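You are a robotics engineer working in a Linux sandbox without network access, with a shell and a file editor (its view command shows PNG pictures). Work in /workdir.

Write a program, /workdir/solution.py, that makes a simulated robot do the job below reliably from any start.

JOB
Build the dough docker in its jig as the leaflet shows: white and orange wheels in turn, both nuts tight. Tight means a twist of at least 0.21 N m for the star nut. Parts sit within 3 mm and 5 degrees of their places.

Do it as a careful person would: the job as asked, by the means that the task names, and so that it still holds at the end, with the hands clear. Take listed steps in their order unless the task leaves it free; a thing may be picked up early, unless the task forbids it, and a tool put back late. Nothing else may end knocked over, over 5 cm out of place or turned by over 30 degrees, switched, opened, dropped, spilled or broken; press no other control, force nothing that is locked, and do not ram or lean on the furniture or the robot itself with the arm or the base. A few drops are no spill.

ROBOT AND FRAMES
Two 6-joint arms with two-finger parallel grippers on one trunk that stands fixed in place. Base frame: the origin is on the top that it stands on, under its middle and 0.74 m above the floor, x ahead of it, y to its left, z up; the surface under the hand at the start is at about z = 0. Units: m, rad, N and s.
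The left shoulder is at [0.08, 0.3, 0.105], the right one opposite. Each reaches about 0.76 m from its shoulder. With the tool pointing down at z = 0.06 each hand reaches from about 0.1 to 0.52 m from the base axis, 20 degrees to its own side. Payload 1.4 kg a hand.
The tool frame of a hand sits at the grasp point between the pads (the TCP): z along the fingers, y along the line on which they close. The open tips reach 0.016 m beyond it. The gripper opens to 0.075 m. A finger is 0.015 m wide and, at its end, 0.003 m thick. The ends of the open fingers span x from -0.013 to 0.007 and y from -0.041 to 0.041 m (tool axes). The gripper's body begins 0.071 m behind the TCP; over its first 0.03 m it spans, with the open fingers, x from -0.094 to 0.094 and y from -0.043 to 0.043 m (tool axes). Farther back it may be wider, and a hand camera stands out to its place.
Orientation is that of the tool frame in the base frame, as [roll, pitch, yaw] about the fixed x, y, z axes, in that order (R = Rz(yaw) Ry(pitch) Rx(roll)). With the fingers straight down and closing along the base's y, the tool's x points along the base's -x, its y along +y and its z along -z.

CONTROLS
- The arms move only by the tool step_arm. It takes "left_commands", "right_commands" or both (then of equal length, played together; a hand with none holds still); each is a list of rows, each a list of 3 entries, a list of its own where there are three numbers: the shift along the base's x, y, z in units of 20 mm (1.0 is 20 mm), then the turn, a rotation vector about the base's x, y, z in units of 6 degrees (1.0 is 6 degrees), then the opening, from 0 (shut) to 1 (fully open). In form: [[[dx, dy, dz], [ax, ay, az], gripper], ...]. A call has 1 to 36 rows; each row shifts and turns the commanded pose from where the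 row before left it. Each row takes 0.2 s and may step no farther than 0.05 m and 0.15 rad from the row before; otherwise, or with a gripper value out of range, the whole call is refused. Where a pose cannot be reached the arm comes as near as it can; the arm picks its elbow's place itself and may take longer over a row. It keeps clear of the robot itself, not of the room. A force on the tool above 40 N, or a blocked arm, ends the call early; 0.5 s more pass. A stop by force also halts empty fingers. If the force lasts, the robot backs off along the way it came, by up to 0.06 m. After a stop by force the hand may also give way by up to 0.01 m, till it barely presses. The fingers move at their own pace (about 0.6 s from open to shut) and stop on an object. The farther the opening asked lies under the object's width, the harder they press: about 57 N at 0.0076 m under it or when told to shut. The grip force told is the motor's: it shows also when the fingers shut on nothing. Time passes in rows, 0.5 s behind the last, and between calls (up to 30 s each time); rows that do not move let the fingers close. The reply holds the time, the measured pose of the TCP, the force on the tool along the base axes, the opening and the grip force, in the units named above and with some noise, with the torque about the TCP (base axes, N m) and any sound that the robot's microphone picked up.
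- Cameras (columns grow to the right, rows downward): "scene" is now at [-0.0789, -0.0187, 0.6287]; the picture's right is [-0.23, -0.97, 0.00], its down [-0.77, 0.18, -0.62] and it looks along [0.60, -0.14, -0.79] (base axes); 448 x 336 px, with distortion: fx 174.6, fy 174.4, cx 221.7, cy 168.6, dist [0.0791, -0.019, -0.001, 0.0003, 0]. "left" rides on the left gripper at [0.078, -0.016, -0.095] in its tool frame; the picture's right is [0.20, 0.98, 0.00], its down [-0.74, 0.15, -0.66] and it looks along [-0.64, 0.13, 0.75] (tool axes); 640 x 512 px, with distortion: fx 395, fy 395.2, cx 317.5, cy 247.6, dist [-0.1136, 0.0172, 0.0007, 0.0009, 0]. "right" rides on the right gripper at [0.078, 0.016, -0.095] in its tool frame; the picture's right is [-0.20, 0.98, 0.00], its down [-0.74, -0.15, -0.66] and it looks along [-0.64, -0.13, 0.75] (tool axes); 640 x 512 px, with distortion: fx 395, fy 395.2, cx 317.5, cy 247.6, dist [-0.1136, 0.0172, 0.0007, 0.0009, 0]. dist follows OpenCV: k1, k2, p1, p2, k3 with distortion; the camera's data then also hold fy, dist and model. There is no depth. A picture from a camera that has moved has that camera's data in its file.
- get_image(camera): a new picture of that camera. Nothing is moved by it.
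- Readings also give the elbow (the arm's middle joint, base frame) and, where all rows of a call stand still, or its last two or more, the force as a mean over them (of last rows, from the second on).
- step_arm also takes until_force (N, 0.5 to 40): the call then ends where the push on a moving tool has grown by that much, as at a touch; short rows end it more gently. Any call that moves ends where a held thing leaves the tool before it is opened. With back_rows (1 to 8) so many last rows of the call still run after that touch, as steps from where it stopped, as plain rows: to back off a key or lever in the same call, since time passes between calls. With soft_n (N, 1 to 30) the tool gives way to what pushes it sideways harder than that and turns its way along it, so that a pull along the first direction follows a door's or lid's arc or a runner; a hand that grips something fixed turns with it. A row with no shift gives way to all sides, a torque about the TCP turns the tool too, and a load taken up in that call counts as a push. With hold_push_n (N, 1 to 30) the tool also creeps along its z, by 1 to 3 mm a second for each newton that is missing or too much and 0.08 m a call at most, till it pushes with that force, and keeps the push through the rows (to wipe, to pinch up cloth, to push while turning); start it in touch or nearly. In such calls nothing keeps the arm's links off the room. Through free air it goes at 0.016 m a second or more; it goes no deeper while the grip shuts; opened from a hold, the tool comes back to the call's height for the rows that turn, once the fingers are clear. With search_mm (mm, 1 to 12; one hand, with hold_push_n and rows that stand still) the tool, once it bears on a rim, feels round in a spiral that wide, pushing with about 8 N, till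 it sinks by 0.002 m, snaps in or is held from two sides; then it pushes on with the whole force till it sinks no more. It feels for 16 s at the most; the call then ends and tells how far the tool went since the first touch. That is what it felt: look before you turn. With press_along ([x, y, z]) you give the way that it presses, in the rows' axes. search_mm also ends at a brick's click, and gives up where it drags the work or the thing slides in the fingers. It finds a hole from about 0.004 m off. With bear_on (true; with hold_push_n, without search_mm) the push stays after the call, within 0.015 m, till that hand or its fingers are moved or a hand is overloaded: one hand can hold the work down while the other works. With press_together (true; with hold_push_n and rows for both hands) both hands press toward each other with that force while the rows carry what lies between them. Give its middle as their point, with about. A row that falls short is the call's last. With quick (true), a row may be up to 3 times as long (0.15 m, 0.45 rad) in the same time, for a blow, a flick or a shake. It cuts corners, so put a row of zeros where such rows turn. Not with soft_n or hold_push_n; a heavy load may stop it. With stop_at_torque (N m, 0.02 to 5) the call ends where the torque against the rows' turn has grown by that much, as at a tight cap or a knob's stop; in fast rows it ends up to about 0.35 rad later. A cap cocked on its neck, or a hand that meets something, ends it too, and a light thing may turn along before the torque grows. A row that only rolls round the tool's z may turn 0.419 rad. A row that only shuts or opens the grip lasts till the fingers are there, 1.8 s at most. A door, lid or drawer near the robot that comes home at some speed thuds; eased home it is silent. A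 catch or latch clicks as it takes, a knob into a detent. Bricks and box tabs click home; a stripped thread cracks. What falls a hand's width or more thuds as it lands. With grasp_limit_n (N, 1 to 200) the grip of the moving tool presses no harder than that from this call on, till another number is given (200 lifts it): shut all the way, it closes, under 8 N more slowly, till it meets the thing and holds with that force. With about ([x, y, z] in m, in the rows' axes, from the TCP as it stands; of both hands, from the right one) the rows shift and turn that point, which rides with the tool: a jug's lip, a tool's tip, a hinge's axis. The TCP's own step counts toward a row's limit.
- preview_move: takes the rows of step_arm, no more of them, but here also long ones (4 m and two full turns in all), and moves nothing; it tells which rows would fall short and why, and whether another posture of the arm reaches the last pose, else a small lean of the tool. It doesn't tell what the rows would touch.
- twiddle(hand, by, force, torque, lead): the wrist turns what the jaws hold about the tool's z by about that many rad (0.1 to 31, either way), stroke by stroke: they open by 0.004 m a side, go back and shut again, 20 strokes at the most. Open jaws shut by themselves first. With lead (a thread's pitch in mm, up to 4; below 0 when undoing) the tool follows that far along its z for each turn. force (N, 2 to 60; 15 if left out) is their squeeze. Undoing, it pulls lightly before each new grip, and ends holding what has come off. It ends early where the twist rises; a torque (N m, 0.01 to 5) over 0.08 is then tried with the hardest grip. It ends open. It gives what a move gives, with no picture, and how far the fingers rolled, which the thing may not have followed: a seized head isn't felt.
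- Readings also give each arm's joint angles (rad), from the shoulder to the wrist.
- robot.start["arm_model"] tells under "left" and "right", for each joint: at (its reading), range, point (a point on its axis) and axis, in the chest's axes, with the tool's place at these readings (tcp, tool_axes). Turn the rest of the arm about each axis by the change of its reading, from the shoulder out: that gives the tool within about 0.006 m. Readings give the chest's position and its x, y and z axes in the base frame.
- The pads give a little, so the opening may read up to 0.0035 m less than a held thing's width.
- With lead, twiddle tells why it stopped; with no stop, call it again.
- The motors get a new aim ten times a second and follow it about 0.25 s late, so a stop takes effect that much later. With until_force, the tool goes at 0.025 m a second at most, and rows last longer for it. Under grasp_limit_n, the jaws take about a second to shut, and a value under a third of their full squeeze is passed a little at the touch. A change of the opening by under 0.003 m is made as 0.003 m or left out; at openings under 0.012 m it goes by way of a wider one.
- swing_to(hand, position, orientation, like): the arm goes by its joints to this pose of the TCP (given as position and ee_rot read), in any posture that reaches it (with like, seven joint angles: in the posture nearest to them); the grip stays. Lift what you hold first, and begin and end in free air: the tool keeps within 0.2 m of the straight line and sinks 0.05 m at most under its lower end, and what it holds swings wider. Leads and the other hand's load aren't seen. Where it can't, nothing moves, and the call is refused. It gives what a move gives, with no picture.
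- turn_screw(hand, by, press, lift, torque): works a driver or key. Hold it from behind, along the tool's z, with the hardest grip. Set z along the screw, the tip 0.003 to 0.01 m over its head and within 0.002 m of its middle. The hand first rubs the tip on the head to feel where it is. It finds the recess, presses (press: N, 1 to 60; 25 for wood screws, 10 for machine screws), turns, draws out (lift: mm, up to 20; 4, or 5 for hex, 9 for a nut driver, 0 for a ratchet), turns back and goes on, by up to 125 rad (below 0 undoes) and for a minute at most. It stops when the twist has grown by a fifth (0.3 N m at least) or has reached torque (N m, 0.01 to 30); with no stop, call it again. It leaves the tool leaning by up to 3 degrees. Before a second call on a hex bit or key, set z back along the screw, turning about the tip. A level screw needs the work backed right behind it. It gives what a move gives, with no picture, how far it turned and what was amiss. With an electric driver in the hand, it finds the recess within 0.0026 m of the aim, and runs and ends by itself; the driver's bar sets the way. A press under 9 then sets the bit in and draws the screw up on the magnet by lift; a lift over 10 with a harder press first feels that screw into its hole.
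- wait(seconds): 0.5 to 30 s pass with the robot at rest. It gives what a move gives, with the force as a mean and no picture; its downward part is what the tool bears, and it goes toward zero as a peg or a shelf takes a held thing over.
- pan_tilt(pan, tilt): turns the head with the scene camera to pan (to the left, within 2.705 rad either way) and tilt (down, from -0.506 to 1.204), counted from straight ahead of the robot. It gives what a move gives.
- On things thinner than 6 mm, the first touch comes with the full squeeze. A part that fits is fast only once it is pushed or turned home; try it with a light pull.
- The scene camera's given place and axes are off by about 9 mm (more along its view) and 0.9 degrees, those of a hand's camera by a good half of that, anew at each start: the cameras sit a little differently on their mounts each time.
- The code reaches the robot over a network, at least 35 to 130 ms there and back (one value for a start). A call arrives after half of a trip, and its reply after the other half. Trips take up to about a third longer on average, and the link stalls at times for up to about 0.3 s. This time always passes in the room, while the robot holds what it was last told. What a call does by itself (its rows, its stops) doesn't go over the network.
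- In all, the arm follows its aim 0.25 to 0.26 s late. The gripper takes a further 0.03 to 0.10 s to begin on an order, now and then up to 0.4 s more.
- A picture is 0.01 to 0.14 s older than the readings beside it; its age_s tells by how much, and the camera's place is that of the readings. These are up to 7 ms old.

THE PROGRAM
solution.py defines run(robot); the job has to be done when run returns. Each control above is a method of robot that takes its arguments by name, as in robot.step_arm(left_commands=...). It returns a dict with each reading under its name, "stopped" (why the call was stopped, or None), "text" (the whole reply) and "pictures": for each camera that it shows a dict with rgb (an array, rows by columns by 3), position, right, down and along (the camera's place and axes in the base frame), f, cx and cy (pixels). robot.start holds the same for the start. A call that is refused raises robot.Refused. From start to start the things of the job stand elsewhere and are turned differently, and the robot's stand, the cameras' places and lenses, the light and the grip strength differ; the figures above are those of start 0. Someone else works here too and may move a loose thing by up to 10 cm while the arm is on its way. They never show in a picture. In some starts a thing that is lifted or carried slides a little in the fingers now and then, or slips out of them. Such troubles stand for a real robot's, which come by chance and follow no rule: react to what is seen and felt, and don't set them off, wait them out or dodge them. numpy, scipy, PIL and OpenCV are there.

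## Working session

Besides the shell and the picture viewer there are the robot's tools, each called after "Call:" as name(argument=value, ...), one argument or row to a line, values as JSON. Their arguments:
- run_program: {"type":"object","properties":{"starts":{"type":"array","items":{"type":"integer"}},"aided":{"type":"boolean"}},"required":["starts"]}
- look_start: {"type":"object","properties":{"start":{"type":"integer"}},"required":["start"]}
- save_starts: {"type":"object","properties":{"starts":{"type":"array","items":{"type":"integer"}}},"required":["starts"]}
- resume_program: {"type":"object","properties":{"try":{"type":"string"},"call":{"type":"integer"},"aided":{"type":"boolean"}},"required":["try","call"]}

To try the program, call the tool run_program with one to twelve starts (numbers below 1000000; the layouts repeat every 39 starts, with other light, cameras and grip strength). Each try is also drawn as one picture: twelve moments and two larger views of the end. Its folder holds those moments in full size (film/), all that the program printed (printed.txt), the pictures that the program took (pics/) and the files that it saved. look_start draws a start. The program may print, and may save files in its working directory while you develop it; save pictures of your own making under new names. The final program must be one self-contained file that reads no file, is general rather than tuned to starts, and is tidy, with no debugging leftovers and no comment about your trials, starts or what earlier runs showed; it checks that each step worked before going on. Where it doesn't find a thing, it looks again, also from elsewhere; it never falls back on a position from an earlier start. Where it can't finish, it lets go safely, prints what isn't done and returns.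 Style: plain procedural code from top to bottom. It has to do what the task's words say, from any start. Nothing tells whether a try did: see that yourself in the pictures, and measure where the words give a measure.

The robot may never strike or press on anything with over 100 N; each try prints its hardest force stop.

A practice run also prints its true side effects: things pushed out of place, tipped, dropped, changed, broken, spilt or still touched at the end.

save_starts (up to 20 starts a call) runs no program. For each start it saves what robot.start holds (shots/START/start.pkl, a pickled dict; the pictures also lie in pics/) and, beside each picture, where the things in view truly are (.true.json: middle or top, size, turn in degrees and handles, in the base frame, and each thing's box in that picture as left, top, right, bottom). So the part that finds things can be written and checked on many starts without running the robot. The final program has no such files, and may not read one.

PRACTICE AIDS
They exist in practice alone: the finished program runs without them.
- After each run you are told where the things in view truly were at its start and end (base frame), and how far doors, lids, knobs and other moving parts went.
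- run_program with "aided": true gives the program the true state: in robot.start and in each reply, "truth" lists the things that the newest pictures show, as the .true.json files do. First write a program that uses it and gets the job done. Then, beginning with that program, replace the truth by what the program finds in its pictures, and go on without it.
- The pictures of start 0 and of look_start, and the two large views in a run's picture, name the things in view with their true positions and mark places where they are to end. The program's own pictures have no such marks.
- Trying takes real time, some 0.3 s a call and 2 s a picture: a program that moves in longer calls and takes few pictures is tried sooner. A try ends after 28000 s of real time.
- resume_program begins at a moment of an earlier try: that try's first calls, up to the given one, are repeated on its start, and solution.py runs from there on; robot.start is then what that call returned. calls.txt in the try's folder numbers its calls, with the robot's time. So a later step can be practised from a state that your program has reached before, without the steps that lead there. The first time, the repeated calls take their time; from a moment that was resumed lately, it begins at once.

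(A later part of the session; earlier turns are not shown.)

```bash
cd /workdir && cat src/e_calib.py src/f_plan.py src/g_survey.py
```

```text
# ---------------------------------------------------------------- calibrating arms and cameras
# Every sighting of the jig, of a part on the table and of the fingers tells something about the
# arms' errors. All of them are solved together with the jig's place by least squares.

VIEWS = []
WORLD = {"jig": None, "things": [], "wall": np.full(200, 0.44)}
ERROR_SPREAD = np.array([[2 * DEG] * 6, [0.1 * DEG] * 6, [0.05 * DEG] * 6, [0.004] * 3 + [0.5 * DEG] * 3]).ravel()
VIEW_SPREAD = np.array([0.06, 0.04, 0.04, 0.06, 0.06, 0.06]) * DEG
FIT_FLOOR = {"jig": [0.2, 0.2, 0.3, 2, 2, 1], "table": [1e3, 1e3, 1, 15, 15, 1e3], "fingers": [0.2, 0.2, 0.2, 2, 2, 2]}


def add_sighting(view, fit, anchor):
    """Keeps a fit as a measurement in the camera's frame. The anchor tells what is known of the true pose."""
    covariance = np.linalg.inv(fit["information"] + np.eye(6))
    floor = np.diag((np.array(FIT_FLOOR[anchor]) / 1000) ** 2)
    if anchor == "table":
        floor[2, 2] = (0.004 * np.linalg.norm(fit["pose"][:3, 3] - view["camera"][:3, 3])) ** 2
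    view["sightings"].append({"anchor": anchor, "seen": inverse(view["camera"]) @ fit["pose"],
                              "offset": covariance @ fit["pull"],
                              "whiten": np.linalg.cholesky(np.linalg.inv(covariance + floor)).T})
    if not any(view is other for other in VIEWS):
        VIEWS.append(view)


def levelled(where, height=0.0):
    return pose([*where[:2, 3], height], turn(Z, np.arctan2(where[1, 0], where[0, 0])))


def effect(where, axes, pivots):
    """How turning about these axes moves a thing, as columns of six numbers in its own axes."""
    return np.c_[np.cross(axes, where[:3, 3] - pivots) @ where[:3, :3], axes @ where[:3, :3]].T


def view_equations(view):
    """Whitened misfits of a view's sightings and their slopes: by its arm's 24 errors, then the jig's x, y, yaw."""
    hand = view["hand"]
    place_view(view)
    _, places, axes = chain(hand, backward(hand, view["tool"]))
    camera, torque = view["camera"], gravity_torque(hand, view["motors"])
    misfits, slopes = [], []
    for sighting in view["sightings"]:
        anchor, seen = sighting["anchor"], camera @ sighting["seen"]
        true = {"jig": WORLD["jig"], "table": levelled(seen), "fingers": view["tool"]}[anchor]
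        by_joint = effect(seen, axes, places) * (anchor != "fingers")
        by_mount = np.c_[np.r_[seen[:3, :3].T @ camera[:3, :3], np.zeros((3, 3))],
                         effect(seen, camera[:3, :3].T, camera[:3, 3])]
        slope = np.c_[by_joint, by_joint * torque, by_joint * view["slack"], by_mount,
                      -np.eye(6)[:, [0, 1, 5]] * (anchor == "jig")]
        misfit = sighting["whiten"] @ (difference(seen, true) - sighting["offset"])
        slope = sighting["whiten"] @ slope
        wobble = slope[:, :6] * VIEW_SPREAD
        surprise = misfit @ np.linalg.solve(np.eye(6) + wobble @ wobble.T, misfit)
        sighting["surprise"] = surprise
        misfits.append((misfit, surprise))
        slopes.append(slope)
    return misfits, slopes


def calibrate(rounds=2, tolerance=25.0):
    for _ in range(rounds):
        errors = np.r_[ARM["left"]["errors"].ravel(), ARM["right"]["errors"].ravel(), 0, 0, 0]
        stiffness = np.r_[ERROR_SPREAD, ERROR_SPREAD, 1, 1, 1] ** -2.0
        normal, pull = np.diag(stiffness), -stiffness * errors
        for view in filter(lambda view: view["sightings"], VIEWS):
            misfits, slopes = view_equations(view)
            trust = [1 / np.sqrt(1 + surprise / tolerance) for _, surprise in misfits]
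            misfit = np.concatenate([m * t for (m, _), t in zip(misfits, trust)])
            slope = np.vstack([s * t for s, t in zip(slopes, trust)])
            wobble = slope[:, :6] * VIEW_SPREAD
            weighted = np.linalg.solve(np.eye(len(slope)) + wobble @ wobble.T, slope).T
            columns = np.r_[np.arange(24) + 24 * HANDS.index(view["hand"]), 48:51]
            normal[np.ix_(columns, columns)] += weighted @ slope
            pull[columns] += weighted @ misfit
        step = np.linalg.solve(normal, pull)
        for i, hand in enumerate(HANDS):
            ARM[hand]["errors"] += step[24 * i:24 * i + 24].reshape(4, 6)
        if WORLD["jig"] is not None:
            WORLD["jig"] = nudged(WORLD["jig"], np.r_[step[48:50], 0, 0, 0, step[50]])
    WORLD["normal"] = normal
    for view in VIEWS:
        place_view(view)


# ---------------------------------------------------------------- keeping clear of things

LOW_THINGS = 0.055  # whatever else lies about on the table is lower than this
WRIST_SKIN = thinned(shape(box((-94, 10), (-50, 50), (-100, -59)), lathe((30, -190), (30, -100), sides=12) - 44 * X)["skin"],
                     0.011)
CAMERA_SKIN = thinned(shape(box((72, 104), (0, 32), (-122, -88)),
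                            np.vstack([box([-15], (-4, 4), (-132, -124)), box([80], (12, 20), (-112, -104))]))["skin"], 0.011)
FINGER_SKIN = np.vstack([thinned(FINGERS[1]["skin"], 0.009), FINGERS[1]["skin"][FINGERS[1]["skin"][:, 2] > 0]])


def aimed(point, azimuth, tilt, pad=(0, 0, 0)):
    """Tool poses that bring a point of the pads to a point, pointing down and by `tilt` toward the azimuth."""
    return pose(point, turn(Z, azimuth) @ turn(Y, np.pi - tilt)) @ pose(-np.asarray(pad, float))


def raised(t, height):
    return pose(np.multiply.outer(height, Z)) @ t


def heading(t):
    return np.arctan2(t[..., 1, 0], t[..., 0, 0])


def placed_things(but=()):
    """Shapes and poses of the jig and of all known things that no hand holds."""
    skipped = list(but) + [arm["held"] for arm in ARM.values()]
    things = [(SHAPES[thing["kind"]], thing["pose"]) for thing in WORLD["things"]
              if not any(thing is other for other in skipped)]
    return things + [(SHAPES["jig"], WORLD["jig"])] * (WORLD["jig"] is not None and "jig" not in skipped)


def room_at(points, obstacles, far=0.04):
    """Distance of points to the nearest obstacle, up to `far`."""
    flat = points.reshape(-1, 3)
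    room = np.full(len(flat), far)
    low, high = flat.min(0), flat.max(0)
    for model, where in obstacles:
        middle = apply(where, model["middle"])
        if np.linalg.norm(middle - np.clip(middle, low, high)) < np.linalg.norm(model["half"]) + far:
            local = apply(inverse(where), flat)
            outside = np.linalg.norm(np.maximum(np.abs(local - model["middle"]) - model["half"], 0), axis=1)
            near = np.flatnonzero(outside < room)
            room[near] = np.minimum(room[near], np.maximum(distance_to(model, local[near]), outside[near] - 1e-9))
    return room.reshape(points.shape[:-1])


def rod_distance(points, a, b):
    a, along = a[..., None, :], (b - a)[..., None, :]
    share = np.clip(((points - a) * along).sum(-1) / (along * along).sum(-1), 0, 1)
    return np.linalg.norm(points - a - share[..., None] * along, axis=-1)


def wall_distance(points):
    """How far points are in front of the leaflets, which lean back."""
    rows = np.clip(((points[..., 1] + 1) * 100).astype(int), 0, 199)
    return WORLD["wall"][rows] + 0.25 * points[..., 2] - points[..., 0]


def clearance(hand, q, width, but=(), load=None, floor=0.0):
    """The room to spare for the hand, and for a load given by points in the tool frame, at each row of joint angles."""
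    tools, places, _ = chain(hand, q)
    fingers = np.vstack([(FINGER_SKIN + width / 2 * Y) * [1, side, 1] for side in (-1, 1)])
    bulk = np.vstack([WRIST_SKIN, CAMERA_SKIN * [1, -1 if hand == "left" else 1, 1]])
    own = np.vstack([bulk, fingers] + ([] if load is None else [load]))
    margins = np.clip(0.1 * (0.005 - own[:, 2]), 0, 0.005)
    points = apply(tools, own)
    room = room_at(points, placed_things(but)) - margins
    room = np.minimum(room, wall_distance(points) - 0.01)
    room = np.minimum(room, points[..., 2] - np.where(np.arange(len(own)) < len(bulk), LOW_THINGS, floor))
    other = HANDS[1 - HANDS.index(hand)]
    other_tool, other_places, _ = chain(other, joints(other))
    rods = [(BASE[hand], BASE[hand] + 0.1 * Z, 0.07), (places[:, 1], places[:, 2], 0.05), (0 * Z, [-0.06, 0, 0.65], 0.06),
            (other_places[0], other_places[2], 0.08), (other_places[2], other_places[3], 0.08),
            (other_places[3], other_tool[:3, 3], 0.13)]
    body = np.min([rod_distance(points[:, ::3], a, b).min(1) - radius for a, b, radius in rods], axis=0)
    return np.minimum(room.min(1), body)


def load_of(hand):
    """Points on the thing that a hand holds, in the tool frame."""
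    thing = ARM[hand]["held"]
    return None if thing is None else apply(thing["in hand"], thinned(SHAPES[thing["kind"]]["skin"], 0.006))


def route(hand, start, goal, margin=0.015):
    """Stops in joint space that lead from one posture to another, over the things; None if there are none."""
    def room(q):
        return clearance(hand, q, ARM[hand]["width"], load=load_of(hand), floor=LOW_THINGS - margin)

    def is_free(a, b):
        key = tuple(np.r_[a, b])
        if key not in known:
            q = np.linspace(a, b, int(np.abs(b - a).max() / 0.04) + 2)
            gaps = [np.linalg.norm(forward(hand, q)[:, :3, 3] - forward(hand, end)[:3, 3], axis=1) for end in (start, goal)]
            needed = np.minimum(np.min([end_room - 0.002 + 0.15 * gap for end_room, gap in zip(ends, gaps)], axis=0), margin)
            known[key] = (room(q) > needed).all()
        return known[key]

    known, ends, lifts = {}, room(np.array([start, goal])), (0, 0.12, 0.25, 0.45, 0.7, 1.0)
    for first, last in sorted(((a, b) for a in lifts for b in lifts), key=sum):
        stops = np.maximum([start, start - first * np.eye(6)[1], goal - last * np.eye(6)[1], goal], LOW + 0.03)
        if all(is_free(stops[i], stops[i + 1]) for i in (0, 2, 1)):
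            return stops
    return None


def travel(robot, hand, goal):
    """Takes the arm through free air to these joint angles."""
    stops = route(hand, joints(hand), goal)
    if stops is None:
        return False
    legs = [joint_line(hand, a, b) for a, b in zip(stops, stops[1:]) if np.abs(b - a).max() > 1e-6]
    return not legs or follow(robot, hand, np.vstack(legs + [goal]))


# ---------------------------------------------------------------- finding the jig and the parts

MIRROR = {"left": np.ones(6), "right": np.array([-1, 1, 1, 1, -1, -1])}
PARKED = np.array([0.6, -0.5, 0.1, 1.3, 0, 0])
SWEEP = ([(q1, -0.2, 0, 1.42, 0.45, 1.57) for q1 in (0.9, 0.45, 0, -0.45, -0.9, -1.35)] + [(-1.35, -0.2, 0, 1.42, 0.85, 1.57)]
         + [(q1, 0.25, -0.55, 1.42, -0.45, -1.57) for q1 in (-0.6, -0.15, 0.3, 0.75, 1.2)])
RACK_SEATS = {"bolt": [pose([x, 0, 0.008]) for x in (-0.06, -0.015)], "handle": [pose([0.04, 0, 0.024])]}


def look(robot, hand):
    view = make_view(hand, robot.get_image(camera=hand)["pictures"][hand])
    ARM[hand]["motors"] = view["motors"]
    return view


def in_the_way(view, but=()):
    """All that may hide something in a view."""
    held = ARM[view["hand"]]["held"]
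    riding = gripper(view["width"])
    if held is not None and not any(held is thing for thing in but):
        riding.append((SHAPES[held["kind"]], held["in hand"]))
    return [(model, view["tool"] @ place) for model, place in riding] + placed_things(but)


def table_around(view, fit):
    """The share of bare table in a ring round a thing."""
    model = SHAPES[fit["kind"]]
    ring = lathe((1, 0), sides=40) * (1.15 * model["half"] + 0.006) + model["middle"] * [1, 1, 0]
    ring = ring[unhidden(view, model, fit["pose"], ring, in_the_way(view))]
    u, v = to_pixels(view, apply(fit["pose"], ring)).round().astype(int).T
    return (colour_map(view, "table") + colour_map(view, "wood"))[v, u].sum() / (len(ring) + 1)


def things_in(view, spread, kinds=KINDS):
    """Fits of the things that stand on the table in a view, apart from those known already."""
    return [fit for kind, colour in kinds for fit in detect(view, kind, colour, spread, in_the_way(view))
            if table_around(view, fit) > 0.5]


def agreed(fits, within=0.015):
    """The best fit of each thing that was seen, the best attested first."""
    groups = []
    for fit in sorted(fits, key=lambda fit: -fit["score"] * fit["count"] ** 0.25):
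        near = [group for group in groups if group[0]["colour"] == fit["colour"]
                and np.linalg.norm(group[0]["pose"][:2, 3] - fit["pose"][:2, 3]) < within]
        near[0].append(fit) if near else groups.append([fit])
    return [group[0] for group in sorted(groups, key=lambda group: -sum(fit["score"] - 0.45 for fit in group))]


def sweep(robot, hand):
    """Pictures of the table on one side, from high above."""
    views = []
    for q in SWEEP:
        follow(robot, hand, joint_line(hand, joints(hand), MIRROR[hand] * q))
        views.append(look(robot, hand))
    return views


def calibrate_on_table(views):
    """A first calibration: the parts lie level on the table, and the jig is the same in all views."""
    for stage, spread in enumerate((standing(0.02, 0.05), standing(0.006, 0.02))):
        for view in views:
            view["sightings"].clear()
            for fit in things_in(view, spread):
                add_sighting(view, fit, "table")
        if stage:
            jigs = [(view, fit) for view in views
                    for fit in detect(view, "jig", "brown", spread, in_the_way(view, ["jig"]))]
            if jigs and WORLD["jig"] is None:
                WORLD["jig"] = levelled(agreed([fit for _, fit in jigs], 0.04)[0]["pose"])
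            for view, fit in jigs:
                if np.linalg.norm(fit["pose"][:2, 3] - WORLD["jig"][:2, 3]) < 0.04:
                    add_sighting(view, fit, "jig")
        calibrate(2, 1e4)
        calibrate(4)


def find_leaflets(views):
    """For each centimetre of y: the x at which the table ends at a leaflet."""
    x, y = np.meshgrid(np.arange(0.44, 0.7, 0.005), np.arange(200) / 100 - 0.995)
    cells = np.c_[x.ravel(), y.ravel(), 0 * x.ravel()]
    white, table = np.zeros((2, len(cells)))
    for view in views:
        pixels = to_pixels(view, cells)
        seen = in_picture(pixels)
        u, v = pixels[seen].round().astype(int).T
        white[seen] += colour_map(view, "white")[v, u]
        table[seen] += colour_map(view, "table")[v, u]
    sheet = cv2.morphologyEx((white > table).reshape(x.shape).astype(np.uint8), cv2.MORPH_CLOSE, np.ones((3, 5)))
    sheet = cv2.dilate(cv2.morphologyEx(sheet, cv2.MORPH_OPEN, np.ones((7, 3))), np.ones((5, 1)))
    WORLD["wall"] = np.where(sheet, x, 0.7).min(1)


def list_things(views):
    """Fills the list of things from pictures of the table."""
    WORLD["things"].clear()
    spread = standing(0.003, 0.01)
    for rack in agreed([fit for view in views for fit in things_in(view, spread, [("rack", "wood")])], 0.04)[:1]:
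        where = levelled(rack["pose"])
        WORLD["things"].append({"kind": "rack", "colour": "wood", "pose": where})
        for kind, colour in (("bolt", None), ("handle", "blue")):
            WORLD["things"] += [{"kind": kind, "colour": colour, "pose": where @ seat} for seat in RACK_SEATS[kind]]
    found = agreed([fit for view in views for fit in things_in(view, spread)])
    for (kind, colour), count in zip(KINDS, (3, 2, 2, 2)):
        WORLD["things"] += [{"kind": kind, "colour": colour, "pose": levelled(fit["pose"])}
                            for fit in found if fit["colour"] == colour][:count]


def postures_seeing(hand, view, points, nearest, farthest, margin, count=20000):
    """Postures with room to spare from which the hand's camera sees all these points beside the fingers."""
    random, middle = np.random.default_rng(0), points.mean(0)
    azimuth, tilt, roll = random.uniform([-np.pi, 0, -0.6], [np.pi, 1.1, 0.6], (count, 3)).T
    cameras = pose(middle, turn(Z, azimuth) @ turn(X, np.pi + tilt) @ turn(Z, roll))
    rays = np.c_[random.uniform([-0.45, -0.45], [0.45, -0.05], (count, 2)), np.ones(count)]
    rays *= (random.uniform(nearest, farthest, count) / np.linalg.norm(rays, axis=1))[:, None]
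    cameras = cameras @ pose(-rays)
    q = backward(hand, cameras @ inverse(mount(hand)))
    local = apply(inverse(cameras), points)
    slopes = local[..., :2] / local[..., 2:]
    q = q[(joint_margin(q) > 0.1) & ((slopes > [-0.8, -0.6]) & (slopes < [0.8, 0.15])).all((1, 2))][:250]
    return q[clearance(hand, q, 0.075, load=load_of(hand), floor=LOW_THINGS) > margin] if len(q) else q


def sight_jig(view, radius=0.006):
    fit = fit_near(view, "jig", "brown", WORLD["jig"], radius, [0], standing(0.3 * radius, radius), in_the_way(view, ["jig"]))
    if fit:
        add_sighting(view, fit, "jig")
        calibrate(2)
    return fit


def calibrate_on_jig(robot, hand, view):
    """Looks at the jig from postures as unlike as can be, from afar at first."""
    corners = apply(WORLD["jig"], box((-0.085, 0.085), (-0.036, 0.036), [0.018]))
    taken = [joints(hand)]
    for count, nearest, farthest, margin, radius in ((3, 0.23, 0.36, 0.03, 0.025), (7, 0.16, 0.3, 0.02, 0.012)):
        options = postures_seeing(hand, view, corners, nearest, farthest, margin)
        for _ in range(count * (len(options) > 0)):
            taken.append(options[np.linalg.norm((options[:, None] - taken) * [1, 1, 1, 1, 1, 0.5], axis=2).min(1).argmax()])
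            if travel(robot, hand, taken[-1]):
                sight_jig(look(robot, hand), radius)


def park(robot, hand):
    return travel(robot, hand, MIRROR[hand] * PARKED)


def survey(robot):
    take_readings(robot.start)
    for hand in HANDS:
        reset_command(robot, hand)
        follow(robot, hand, joint_line(hand, joints(hand), joints(hand) - [0, 0.5, 0, 0, 0, 0]))
        set_grip(robot, hand, 0)
        follow(robot, hand, joint_line(hand, joints(hand), MIRROR[hand] * PARKED))
    views = []
    for hand in HANDS:
        if WORLD["jig"] is not None and np.linalg.norm(WORLD["jig"][:3, 3] - BASE[hand]) > 0.6:
            continue
        own = sweep(robot, hand)
        views += own
        WORLD["things"].clear()
        calibrate_on_table(own)
        find_leaflets(views)
        list_things(views)
        if WORLD["jig"] is not None:
            set_grip(robot, hand, 0.075)
            calibrate_on_jig(robot, hand, own[0])
        park(robot, hand)
    for view in views:
        place_view(view)
    find_leaflets(views)
    list_things(views)
```

```bash
cd /workdir && cat dev/h.py dev/mk.sh dev/x_cal.py dev/ld.py dev/t14.py
```

```text
# ======== dev harness
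import pickle,time,traceback,builtins,sys,os
np.set_printoptions(precision=2,suppress=True,linewidth=200)
DEV={'calls':0,'truth':{},'pics':[],'t':0.,'out':open('log.txt','w'),'stops':0}
def print(*a,**k): builtins.print('[%d %.0fs]'%(DEV['calls'],DEV['t']),*a,file=DEV['out'],flush=True,**k)
say=builtins.print
class Proxy:
    def __init__(s,r): s.r=r; s.start=r.start; s.Refused=r.Refused
    def __getattr__(s,n):
        def call(**k):
            DEV['calls']+=1
            r=getattr(s.r,n)(**k)
            DEV['t']=r.get('time_s',DEV['t']); DEV['last']=r
            if r.get('truth'): DEV['truth']=r['truth']
            for line in r['text'].split('\n'):
                if any(w in line.lower() for w in('sound','heard','thud','click','slip','left the','crack')): print('!!',line[:200])
            if r.get('stopped'): print('!! stopped',r['stopped'])
            return r
        return call
_make_view=make_view
def make_view(hand,picture):
    v=_make_view(hand,picture); v['fits']=[]
    DEV['pics'].append(dict(call=DEV['calls'],hand=hand,pic=dict(picture),slack=v['slack'],width=v['width'],truth=DEV['truth'],fits=v['fits'],errors=ARM[hand]['errors'].copy(),tag=DEV.get('tag',''))); return v
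_refine=refine
def refine(view,model,*a,**k):
    f=_refine(view,model,*a,**k)
    if f and 'fits' in view: view['fits'].append(f.get('debug'))
    return f
def light(v): return {k:x for k,x in v.items() if k not in('colours','tones','image','edge maps','fits')}
def checkpoint(extra=None):
    arm={h:{k:(x if k!='reply' else {a:b for a,b in x.items() if a!='pictures'}) for k,x in a.items()} for h,a in ARM.items()}
    pickle.dump((arm,WORLD,[light(v) for v in VIEWS],DEV['calls'],extra),open('ck_%d.pkl'%DEV['calls'],'wb')); print('checkpoint')
def restore(path):
    arm,w,vs,DEV['calls'],extra=pickle.load(open(path,'rb'))
    for h in HANDS: ARM[h].clear(); ARM[h].update(arm[h])
    WORLD.update(w); VIEWS[:]=vs; return extra
def dump():
    for p in DEV['pics']:
        s=1.5; im=cv2.resize(np.asarray(p['pic']['rgb']),None,fx=s,fy=s,interpolation=cv2.INTER_CUBIC)
        for f in p.pop('fits')[-12:]:
            if f is None: continue
            for u,n,d,c,e in zip(*f):
                x,y=((u+0.5)*s-0.5).round().astype(int)
                if 0<=x<im.shape[1] and 0<=y<im.shape[0]: im[y,x]=(0,255,0) if abs(d)<0.7 and c>0.4 else (255,0,0) if c>0.4 else (255,255,0)
        im=np.ascontiguousarray(im[::-1,::-1,::-1]); cv2.putText(im,'%d %s %s'%(p['call'],p['hand'][0],p['tag']),(5,im.shape[0]-8),0,0.8,(255,255,255),2)
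        cv2.imwrite('v_%04d.jpg'%p['call'],im,[1,93,cv2.IMWRITE_JPEG_SAMPLING_FACTOR,cv2.IMWRITE_JPEG_SAMPLING_FACTOR_444])
    if DEV.get('keep',True): pickle.dump(DEV['pics'],open('log.pkl','wb'))
def mm(t,o): return difference(t,o)*np.r_[[1000]*3,[1/DEG]*3]
def show_cal():
    sd=np.sqrt(np.diag(np.linalg.inv(WORLD['normal'])))
    for i,h in enumerate(HANDS):
        e=ARM[h]['errors']; s=sd[24*i:24*i+24].reshape(4,6); print(h,e[0]/DEG,s[0]/DEG,e[1]/DEG,e[2]/DEG,e[3,:3]*1000,s[3,:3]*1000,e[3,3:]/DEG)
    print('jig',WORLD['jig'][:2,3]*1000,heading(WORLD['jig'])/DEG,[round(s['surprise'],1) for v in VIEWS for s in v['sightings'] if s['anchor']!='table'])
def vs_truth():
    T={}
    for p in DEV['pics']:
        for t in p['truth'] or []: T[tuple(t['centre'])]=t
    if not T: return
    C=np.array(list(T))
    for k in WORLD['things']:
        c=apply(k['pose'],SHAPES[k['kind']]['middle']); i=np.linalg.norm(C-c,axis=1).argmin(); print('   ',k['kind'],k['colour'],C[i]*1000,(c-C[i])*1000)
def run(robot):
    t=time.time()
    try: main(Proxy(robot))
    except Exception: e=traceback.format_exc(); print(e); say(e[-600:])
    checkpoint(); dump(); say('calls',DEV['calls'],'sim %.0f real %.0f cpu %.0f'%(DEV['t'],time.time()-t,time.process_time()))
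#!/bin/bash
cd /workdir; cat src/*.py dev/h.py dev/$1.py > solution.py; python3 -m py_compile solution.py && wc -l solution.py
def main(robot):
    survey(robot); show_cal(); vs_truth(); checkpoint()
    for h in HANDS:
        if np.linalg.norm(WORLD['jig'][:3,3]-BASE[h])>0.6: continue
        travel(robot,h,MIRROR[h]*[-0.3,-0.3,0.3,1.5,0,0]+0.)
        DEV['tag']='fingers'
        for w in (0.075,0.055,0.035,0.02,0.008,0.003):
            set_grip(robot,h,w); take_readings(robot.wait(seconds=0.5)); look(robot,h)
        set_grip(robot,h,0.04)
        q0=joints(h); rng=np.random.default_rng(1); base=forward(h,MIRROR[h]*[-0.3,0.1,0.0,1.1,0,0])
        travel(robot,h,backward(h,base))
        for i in range(8):
            g=pose(rng.uniform(-.01,.01,3)+[0,0,0.02])@base; slide(robot,h,g); e0=(apply(tool_pose(h),[0,0,.012])-apply(g,[0,0,.012]))*1000; c=DEV['calls']
            ok=settle(robot,h,g); print('settle',e0,ok,DEV['calls']-c,(apply(tool_pose(h),[0,0,.012])-apply(g,[0,0,.012]))*1000,mm(g,tool_pose(h))[3:])
        print(ARM[h]['lag']/DEG); park(robot,h)
import sys,pickle,time,glob
for f in sorted(glob.glob('/workdir/src/*.py')): exec(compile(open(f).read(),f,'exec'))
np.set_printoptions(precision=2,suppress=True,linewidth=200)
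def views(run):
    V=[]
    for h in HANDS: ARM[h].pop('table',None); ARM[h]['errors'][:]=0
    for l in pickle.load(open(f'/workdir/runs/{run}/log.pkl','rb')):
        a=ARM[l['hand']]; a['slack']=l['slack']; a['width']=l['width']; v=make_view(l['hand'],l['pic']); v['log']=l; V.append(v)
    return V
def wr(n,im): cv2.imwrite(n,np.ascontiguousarray(im[:,:,::-1]))
def grid(ims,c):
    ims=list(ims)
    while len(ims)%c: ims.append(np.zeros_like(ims[0]))
    return np.vstack([np.hstack(ims[i:i+c]) for i in range(0,len(ims),c)])
def overlay(rgb,fits,s=2):
    im=cv2.resize(rgb,None,fx=s,fy=s,interpolation=cv2.INTER_CUBIC)
    for f in fits:
        for u,n,d,c,e in zip(*f['debug']):
            p=tuple(((u+0.5)*s-0.5).round().astype(int)); cv2.circle(im,p,int(s>2),(0,255,0) if abs(d)<0.7 and c>0.4 else (255,0,0) if c>0.4 else (255,255,0),-1) if s>2 else cv2.rectangle(im,p,(p[0]+1,p[1]+1),(0,255,0) if abs(d)<0.7 and c>0.4 else (255,0,0) if c>0.4 else (255,255,0),-1)
    return im
PAL=np.array([(200,200,120),(255,255,255),(255,120,0),(0,60,255),(0,0,0),(120,50,50),(180,130,40)],np.uint8)
def plot(series,W=320,H=260,title='',xl=None,yl=None):
    """series: list of (x,y,rgb)"""
    im=np.full((H,W,3),255,np.uint8); xs=np.concatenate([np.atleast_1d(s[0]) for s in series]); ys=np.concatenate([np.atleast_1d(s[1]) for s in series])
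    xl=xl or (np.nanmin(xs),np.nanmax(xs)+1e-9); yl=yl or (np.nanmin(ys),np.nanmax(ys)+1e-9)
    P=lambda x,y:(int(35+(x-xl[0])/(xl[1]-xl[0])*(W-45)),int(H-20-(y-yl[0])/(yl[1]-yl[0])*(H-35)))
    for k,l in enumerate((xl,yl)):
        st=10**np.floor(np.log10((l[1]-l[0])/3)); st*=min((1,2,5,10),key=lambda m:abs((l[1]-l[0])/st/m-5))
        for t in np.arange(np.ceil(l[0]/st),l[1]/st+1e-9)*st:
            a,b=(P(t,yl[0]),P(t,yl[1])) if k==0 else (P(xl[0],t),P(xl[1],t)); cv2.line(im,a,b,(215,215,215)); cv2.putText(im,'%g'%round(t,6),(a[0]-8,H-5) if k==0 else (1,a[1]+4),0,0.36,(0,0,0))
    for x,y,c in series:
        for a,b in zip(np.atleast_1d(x),np.atleast_1d(y)):
            if np.isfinite(a+b): cv2.circle(im,P(a,b),2,c,-1)
    cv2.putText(im,title,(40,11),0,0.42,(0,0,0)); return im
def load_run(run,ck,keep=lambda p:True):
    arm,w,vs,_,_=pickle.load(open(f'/workdir/runs/{run}/ck_{ck}.pkl','rb')); WORLD.update(w); VIEWS[:]=vs; V=[]
    for h in HANDS: ARM[h].clear(); ARM[h].update(arm[h])
    for p in pickle.load(open(f'/workdir/runs/{run}/log.pkl','rb')):
        if keep(p):
            a=ARM[p['hand']]; a['slack']=p['slack']; a['width']=p['width']; v=make_view(p['hand'],p['pic']); v['log']=p; V.append(v)
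    return V
exec(open('dev/dims.py').read())
V,E,J=pickle.load(open('dev/old7b.pkl','rb'))
# both fingers as one shape
def two(w,n0,n1,n2,f0,fk,f1,f2,p0,p1,p2,t0,t1,t2,zk,z1,z2):
    out=[]
    for s in(-1,1):
        lev=lambda z,n,f,p,t:np.array([(n,s*(w/2+p),z),(n,s*(w/2+t),z),(f,s*(w/2+p),z),(f,s*(w/2+p+2.),z)])
        a,b,c=lev(16,n0,f0,p0,t0),lev(z1,n1,f1,p1,t1),lev(z2,n2,f2,p2,t2)
        out+= [np.vstack([a,b]),np.vstack([b,c])]
    m=shape(*out,spacing=2.5); e=m['edges']; e[:,12]=0; m['edges']=e[e[:,2]>(z2+3)/1000]; return m
gripper=lambda w:[]
items=[]
for s in range(0,39):
    st=pickle.load(open(f'shots/{s}/start.pkl','rb'))
    for h in HANDS:
        ARM[h].pop('table',None); ARM[h]['errors'][:]=0; ARM[h]['width']=st[h+'_width']; v=make_view(h,st['pictures'][h]); v['log']={'pic':st['pictures'][h]}
        items.append(dict(view=v,w=75.1,spread=np.array([.004]*3+[.01]*3),pose=v['tool']))
for i in (27,34,31,36,35,10): items.append(dict(view=V[i],w=V[i]['width']*1000,spread=np.array([.001]*3+[.003]*3),pose=V[i]['tool']))
d=dict(n0=6,n1=6,n2=6,f0=-6,fk=0,f1=-27,f2=-50,p0=0,p1=1,p2=2,t0=2.5,t1=7.5,t2=21,zk=0,z1=-12,z2=-42)
for I in items:
    m=two(I['w'],**d); I['exp']=I['pose']; I['pose']=search(I['view'],m,I['pose'],0.012,[0],'black'); I['view'].pop('edge maps')
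keys=list(d); x=np.array([d[k] for k in keys],float); x0=x.copy(); sig=3
for it in range(9):
    A=np.eye(len(x))/sig**2; b=(x0-x)/sig**2; sc=[]; cache={}
    for I in items:
        w=round(I['w'],1)
        if w not in cache: cache[w]=two(w,*x),[two(w,*(x+0.2*e)) for e in np.eye(len(x))]
        m,ms=cache[w]; v=I['view']; r=6 if it<3 else 3 if it<6 else 1.5
        f=refine(v,m,I['pose'],I['exp'],I['spread'],(),max(r,2)*1.5)
        I['pose']=f['pose']; I['fit']=f; px,n,miss,clear,e=f['debug']; sc.append(f['score']); miss,clear=nearest_edges(v,px,n,r); Jm=[]
        for mm in ms:
            D=np.linalg.norm(e[:,None,:3]-mm['edges'][None,:,:3],axis=2)+0.01*(1-np.abs(e[:,3:6]@mm['edges'][:,3:6].T)); j=D.argmin(1)
            dd=mm['edges'][j,:3]-e[:,:3]; dd-=e[:,3:6]*(dd*e[:,3:6]).sum(1)[:,None]; dd[np.linalg.norm(dd,axis=1)>0.0005]=0
            Jm.append(((to_pixels(v,apply(f['pose'],e[:,:3]+dd))-px)*n).sum(1)/0.2)
        Jm=np.c_[np.array(Jm).T,f['slopes']]; wt=clear/(1+(miss/r)**2)**2/0.5*(1 if I['spread'][0]<.002 else 0.1)
        H=Jm.T@(Jm*wt[:,None]); g=Jm.T@(wt*miss); k=len(x); Hp=np.linalg.inv(H[k:,k:]+np.diag(I['spread']**-2.)); g[k:]+=difference(f['pose'],I['exp'])/I['spread']**2
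        A+=H[:k,:k]-H[:k,k:]@Hp@H[k:,:k]; b+=g[:k]-H[:k,k:]@Hp@g[k:]
    x=x+np.clip(np.linalg.solve(A,b),-2,2)
print(np.percentile(sc,[0,10,50]),sc[-6:],{k:'%.2f±%.2f'%(a,s) for k,a,s in zip(keys,x,np.sqrt(np.diag(np.linalg.inv(A))))})
D=np.array([difference(I['exp'],I['pose']) for I in items])*[1000,1000,1000,57,57,57]
print(D[:-6:2].mean(0),D[1:-6:2].mean(0),D[:-6].std(0)); print(D[-6:])
wr('dev/m.png',grid(crops(items[-6:-2]+items[:2],620),3))
```

View /workdir/start0/pics/000_scene.png

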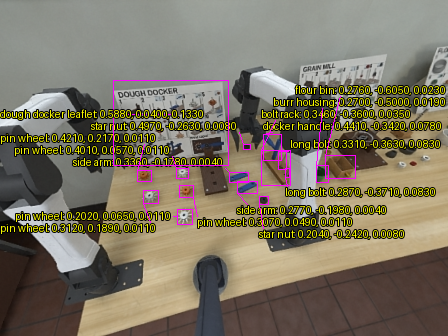

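```bash
cd /workdir && cat dev/t22.py dev/dims.py dev/mont.py; ls runs/010_start33 | head -80; cat runs/010_start33/log.txt; rm -f dev/old7.pkl dev/obs1.pkl dev/obs2.pkl; df -h . | tail -1
```

```text
exec(open('dev/dims.py').read())
from scipy.optimize import least_squares
L0=LINKS.copy()
def prep(run,ck,h):
    V=load_run(run,ck,lambda p:p['call']<=ck and p['hand']==h); O=[]
    for v in V:
        b=in_the_way(v,['jig']); f=fit_near(v,'jig','brown',WORLD['jig'],0.006,[0],standing(.005,.02),b)
        if f:
            px,n,miss,clear,e=f['debug']; px,n=edge_pixels(v,f['pose'],e); miss,clear=nearest_edges(v,px,n,1.0); k=(clear>.5)&(abs(miss)<.8)&(e[:,2]>.001)
            O.append((v,e[k,:3],px[k]+miss[k,None]*n[k],n[k]))
    return O,WORLD['jig'].copy(),ARM[h]['errors'].copy()
def study(name,O,J0,E0,h,extra):
    blocks=dict(off=[3*DEG]*6,flex=[extra.get('flex',0.2)*DEG]*6,bl=[.05*DEG]*6,mount=[.004]*3+[.5*DEG]*3,jig=[.05]*3,wob=np.tile(VIEW_SPREAD*extra.get('wob',.5),len(O)))
    for k,n in dict(link=18,tilt=2,gain=6,lens=4,jt=2,fork=2,z=1,sin=12,skew=12).items():
        if k in extra: blocks[k]=np.full(n,extra[k])
    sp=np.concatenate(list(blocks.values())); ends=np.cumsum([len(b) for b in blocks.values()]); x0=np.zeros(len(sp)); x0[:24]=E0.ravel()
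    M=np.array([o[0]['motors'] for o in O]); S=np.array([o[0]['slack'] for o in O])
    def res(x):
        p=dict(zip(blocks,np.split(x*sp,ends[:-1]))); g=lambda k,n:p.get(k,np.zeros(n))
        LINKS[:]=L0+g('link',18).reshape(6,3); ARM[h]['errors'][:]=(x*sp)[:24].reshape(4,6); J=nudged(J0,np.r_[p['jig'][:2],g('z',1),g('jt',2),p['jig'][2]])
        q=M+link_errors(h,M,S)+p['wob'].reshape(-1,6)+g('gain',6)*M+g('sin',12)[:6]*np.sin(2*M)+g('sin',12)[6:]*np.cos(2*M)
        C=pose(BASE[h],rotmat(np.r_[g('tilt',2),0]))@pose(-BASE[h])@forward(h,q)@mount(h); LINKS[:]=L0; l=g('lens',4); out=[]
        for c,(v,P,U,N) in zip(C,O):
            w=dict(camera=c,lens=v['lens']+400*np.array([[l[0],0,l[1]],[0,l[0],l[2]],[0,0,0]]),dist=v['dist']+np.r_[l[3]*2,0,0,0,0])
            P=P+(P[:,2:]>.03)*np.r_[g('fork',2)[0],0,g('fork',2)[1]]
            out.append(((to_pixels(w,apply(J,P))-U)*N).sum(1)/0.5)
        return np.r_[np.concatenate(out),x]
    r=least_squares(res,x0/sp,max_nfev=6,method='trf',x_scale='jac'); p=dict(zip(blocks,np.split(r.x*sp,ends[:-1])))
    print(name,h,'chi2 %.0f'%(2*r.cost),'flex',p['flex'][1:5]/DEG,{k:p[k]*{'link':1000,'fork':1000,'z':1000,'lens':400,'gain':100}.get(k,57.3) for k in extra if k in p and k not in('wob','flex')} or extra)
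for a in(('010_start33',52,'left'),('010_start34',115,'left'),('010_start34',115,'right')):
    O=prep(*a)
    for e in({},{'wob':5},{'tilt':.01},{'jt':.01},{'gain':.01},{'lens':.005},{'fork':.001},{'z':.002},{'sin':.005},{'link':.002}): study(a[0][-2:],*O,a[2],e)
exec(open('dev/ld.py').read())
def fit_dims(build,d,items,rounds=5,reach=3,sig=2.0,show=None,crop=None):
    keys=list(d); x=np.array([d[k] for k in keys],float); x0=x.copy()
    for it in range(rounds):
        m=build(**dict(zip(keys,x))); ms=[build(**dict(zip(keys,x+0.3*e))) for e in np.eye(len(x))]
        A=np.eye(len(x))/sig**2; b=(x0-x)/sig**2; sc=[]
        for I in items:
            v=I['view']; f=refine(v,m,I['pose'],I.setdefault('exp',I['pose']),I['spread'],I.get('block',()),reach if it<2 else 2)
            if not f: continue
            I['pose']=f['pose']; I['fit']=f; px,n,miss,clear,e=f['debug']; sc.append(f['score'])
            r=(reach if it<2 else 1.5); miss,clear=nearest_edges(v,px,n,r); J=[]
            for mm in ms:
                p2,n2=edge_pixels(v,f['pose'],mm['edges']); D=np.linalg.norm(e[:,None,:3]-mm['edges'][None,:,:3],axis=2)+0.01*(1-np.abs(e[:,3:6]@mm['edges'][:,3:6].T)); j=D.argmin(1)
                dd=mm['edges'][j,:3]-e[:,:3]; dd-=e[:,3:6]*(dd*e[:,3:6]).sum(1)[:,None]; dd[np.linalg.norm(dd,axis=1)>0.0007]=0
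                J.append(((to_pixels(v,apply(f['pose'],e[:,:3]+dd))-px)*n).sum(1)/0.3)
            J=np.c_[np.array(J).T,f['slopes']]; w=clear*np.where(e[:,2]<0.0005,0.15,1)/(1+(miss/r)**2)**2/0.5
            H=J.T@(J*w[:,None]); g=J.T@(w*miss); k=len(x); Hp=np.linalg.inv(H[k:,k:]+np.diag(I['spread']**-2.)); g[k:]+=difference(f['pose'],I['exp'])/I['spread']**2
            A+=H[:k,:k]-H[:k,k:]@Hp@H[k:,:k]; b+=g[:k]-H[:k,k:]@Hp@g[k:]
        x=x+np.clip(np.linalg.solve(A,b),-2,2)
    print(len(sc),'score %.2f'%np.mean(sc),{k:'%.2f±%.2f'%(a,s) for k,a,s in zip(keys,x,np.sqrt(np.diag(np.linalg.inv(A))))})
    return dict(zip(keys,x))
def crops(items,size=400,pad=12):
    out=[]
    for I in items:
        px=I['fit']['debug'][0]; c=(px.min(0)+px.max(0))/2; r=np.ptp(px,axis=0).max()/2+pad; s=size/2/r
        M=np.array([[-s,0,size/2+s*c[0]],[0,-s,size/2+s*c[1]]]); im=cv2.warpAffine(I['view']['log']['pic']['rgb'],M,(size,size),flags=cv2.INTER_CUBIC)
        for u,n,d,cl,e in zip(*I['fit']['debug']): cv2.circle(im,tuple((M@[*u,1]).round().astype(int)),1,(0,255,0) if abs(d)<0.7 and cl>0.4 else (255,0,0) if cl>0.4 else (255,255,0),-1)
        out.append(im)
    return out
import sys,cv2,numpy as np
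# usage: mont.py out cols scale flip files...
out,cols,sc,flip=sys.argv[1],int(sys.argv[2]),float(sys.argv[3]),int(sys.argv[4])
ims=[]
for f in sys.argv[5:]:
    im=cv2.imread(f)
    if flip: im=im[::-1,::-1].copy()
    im=cv2.resize(im,None,fx=sc,fy=sc,interpolation=cv2.INTER_CUBIC if sc>1 else cv2.INTER_AREA)
    cv2.putText(im,'/'.join(f.split('/')[-3::2])[:-4],(3,14),0,0.45,(0,255,255),1); ims.append(im)
H=max(i.shape[0] for i in ims);W=max(i.shape[1] for i in ims)
ims=[cv2.copyMakeBorder(i,0,H-i.shape[0],0,W-i.shape[1],cv2.BORDER_CONSTANT) for i in ims]
while len(ims)%cols: ims.append(np.zeros_like(ims[0]))
cv2.imwrite(out,np.vstack([np.hstack(ims[i:i+cols]) for i in range(0,len(ims),cols)]))
calls.txt
ck_113.pkl
ck_52.pkl
film
film.png
log.pkl
log.txt
pics
printed.txt
solution.py
v_0010.jpg
v_0012.jpg
v_0014.jpg
v_0016.jpg
v_0018.jpg
v_0020.jpg
v_0022.jpg
v_0025.jpg
v_0027.jpg
v_0029.jpg
v_0031.jpg
v_0033.jpg
v_0037.jpg
v_0039.jpg
v_0042.jpg
v_0044.jpg
v_0046.jpg
v_0049.jpg
v_0051.jpg
v_0056.jpg
v_0059.jpg
v_0062.jpg
v_0065.jpg
v_0068.jpg
v_0071.jpg
[52 137s] left [-0.01 -0.39 -0.38  0.14  1.34 -2.31] [1.83 0.2  0.45 0.14 0.04 0.47] [ 0.   -0.05 -0.04 -0.12  0.09  0.01] [ 0.02 -0.03 -0.04  0.03 -0.03 -0.04] [-1.58 -0.52 -2.58] [1.06 0.49 0.63] [0.53 0.14 0.01]
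[52 137s] right [0. 0. 0. 0. 0. 0.] [2. 2. 2. 2. 2. 2.] [0. 0. 0. 0. 0. 0.] [0. 0. 0. 0. 0. 0.] [0. 0. 0.] [4. 4. 4.] [0. 0. 0.]
[52 137s] jig [372.77 432.39] 0.43243946790546267 [np.float64(6.9), np.float64(2.0), np.float64(4.1), np.float64(5.9), np.float64(8.6), np.float64(1.6), np.float64(7.3), np.float64(22.1), np.float64(17.3), np.float64(9.7), np.float64(3.1), np.float64(8.1)]
[52 137s]     rack wood [339. 160.  35.] [  1.42   1.45 -23.  ]
[52 137s]     bolt None [281. 175.  83.] [ 1.04  0.27 -0.  ]
[52 137s]     bolt None [324. 164.  83.] [ 1.83  0.9  -0.  ]
[52 137s]     handle blue [433. 137.  78.] [0.67 2.37 2.  ]
[52 137s]     wheel white [202. 431.  11.] [-0.8   1.56  0.  ]
[52 137s]     wheel white [402. 575.  11.] [-0.89  2.38  0.  ]
[52 137s]     wheel white [139. 531.  11.] [-1.95  1.52  0.  ]
[52 137s]     wheel orange [302. 571.  11.] [-2.12  1.48  0.  ]
[52 137s]     wheel orange [337. 695.  11.] [-2.09  5.01  0.  ]
[52 137s]     side arm blue [294. 305.   4.] [0.77 0.22 0.  ]
[52 137s]     side arm blue [466. 287.   4.] [0.31 3.11 0.  ]
[52 137s]     nut black [230. 343.   8.] [1.22 1.77 0.  ]
[52 137s]     nut black [186. 211.   8.] [-0.24  0.52  0.  ]
[52 137s] checkpoint
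[79 173s] settle [-0.97  0.54 -0.56] True 5 [ 0.26  0.04 -0.56] [ 0.14 -0.1  -0.25]
[81 176s] settle [-0.65  1.37  0.11] True 1 [-0.4   0.12  0.08] [0.35 0.01 0.11]
[85 183s] settle [-0.61  0.03 -2.04] True 3 [ 0.06  0.24 -0.23] [-0.12  0.3   0.11]
[94 200s] settle [ 0.31 -0.41 -1.58] True 8 [ 0.35 -0.3   0.48] [ 0.12 -0.22  0.2 ]
[97 205s] settle [2.27 0.26 1.32] True 2 [-0.3   0.32  0.  ] [ 0.13  0.2  -0.11]
[99 209s] settle [-1.09  0.39 -0.72] True 1 [ 0.55 -0.22 -0.23] [-0.12 -0.09 -0.09]
[103 216s] settle [ 0.09  0.22 -2.65] True 3 [-0.1   0.17 -0.34] [0.05 0.   0.11]
[112 233s] settle [-0.14  0.85 -0.11] True 8 [-0.09  0.02  0.45] [ 0.25 -0.17 -0.01]
[112 233s] [[0.5  1.36 1.02 1.34 0.9  0.89]
 [0.5  1.   1.06 1.06 0.79 0.52]]
[113 237s] checkpoint
/dev/vda        252G  2.4G   79G   3% /
```

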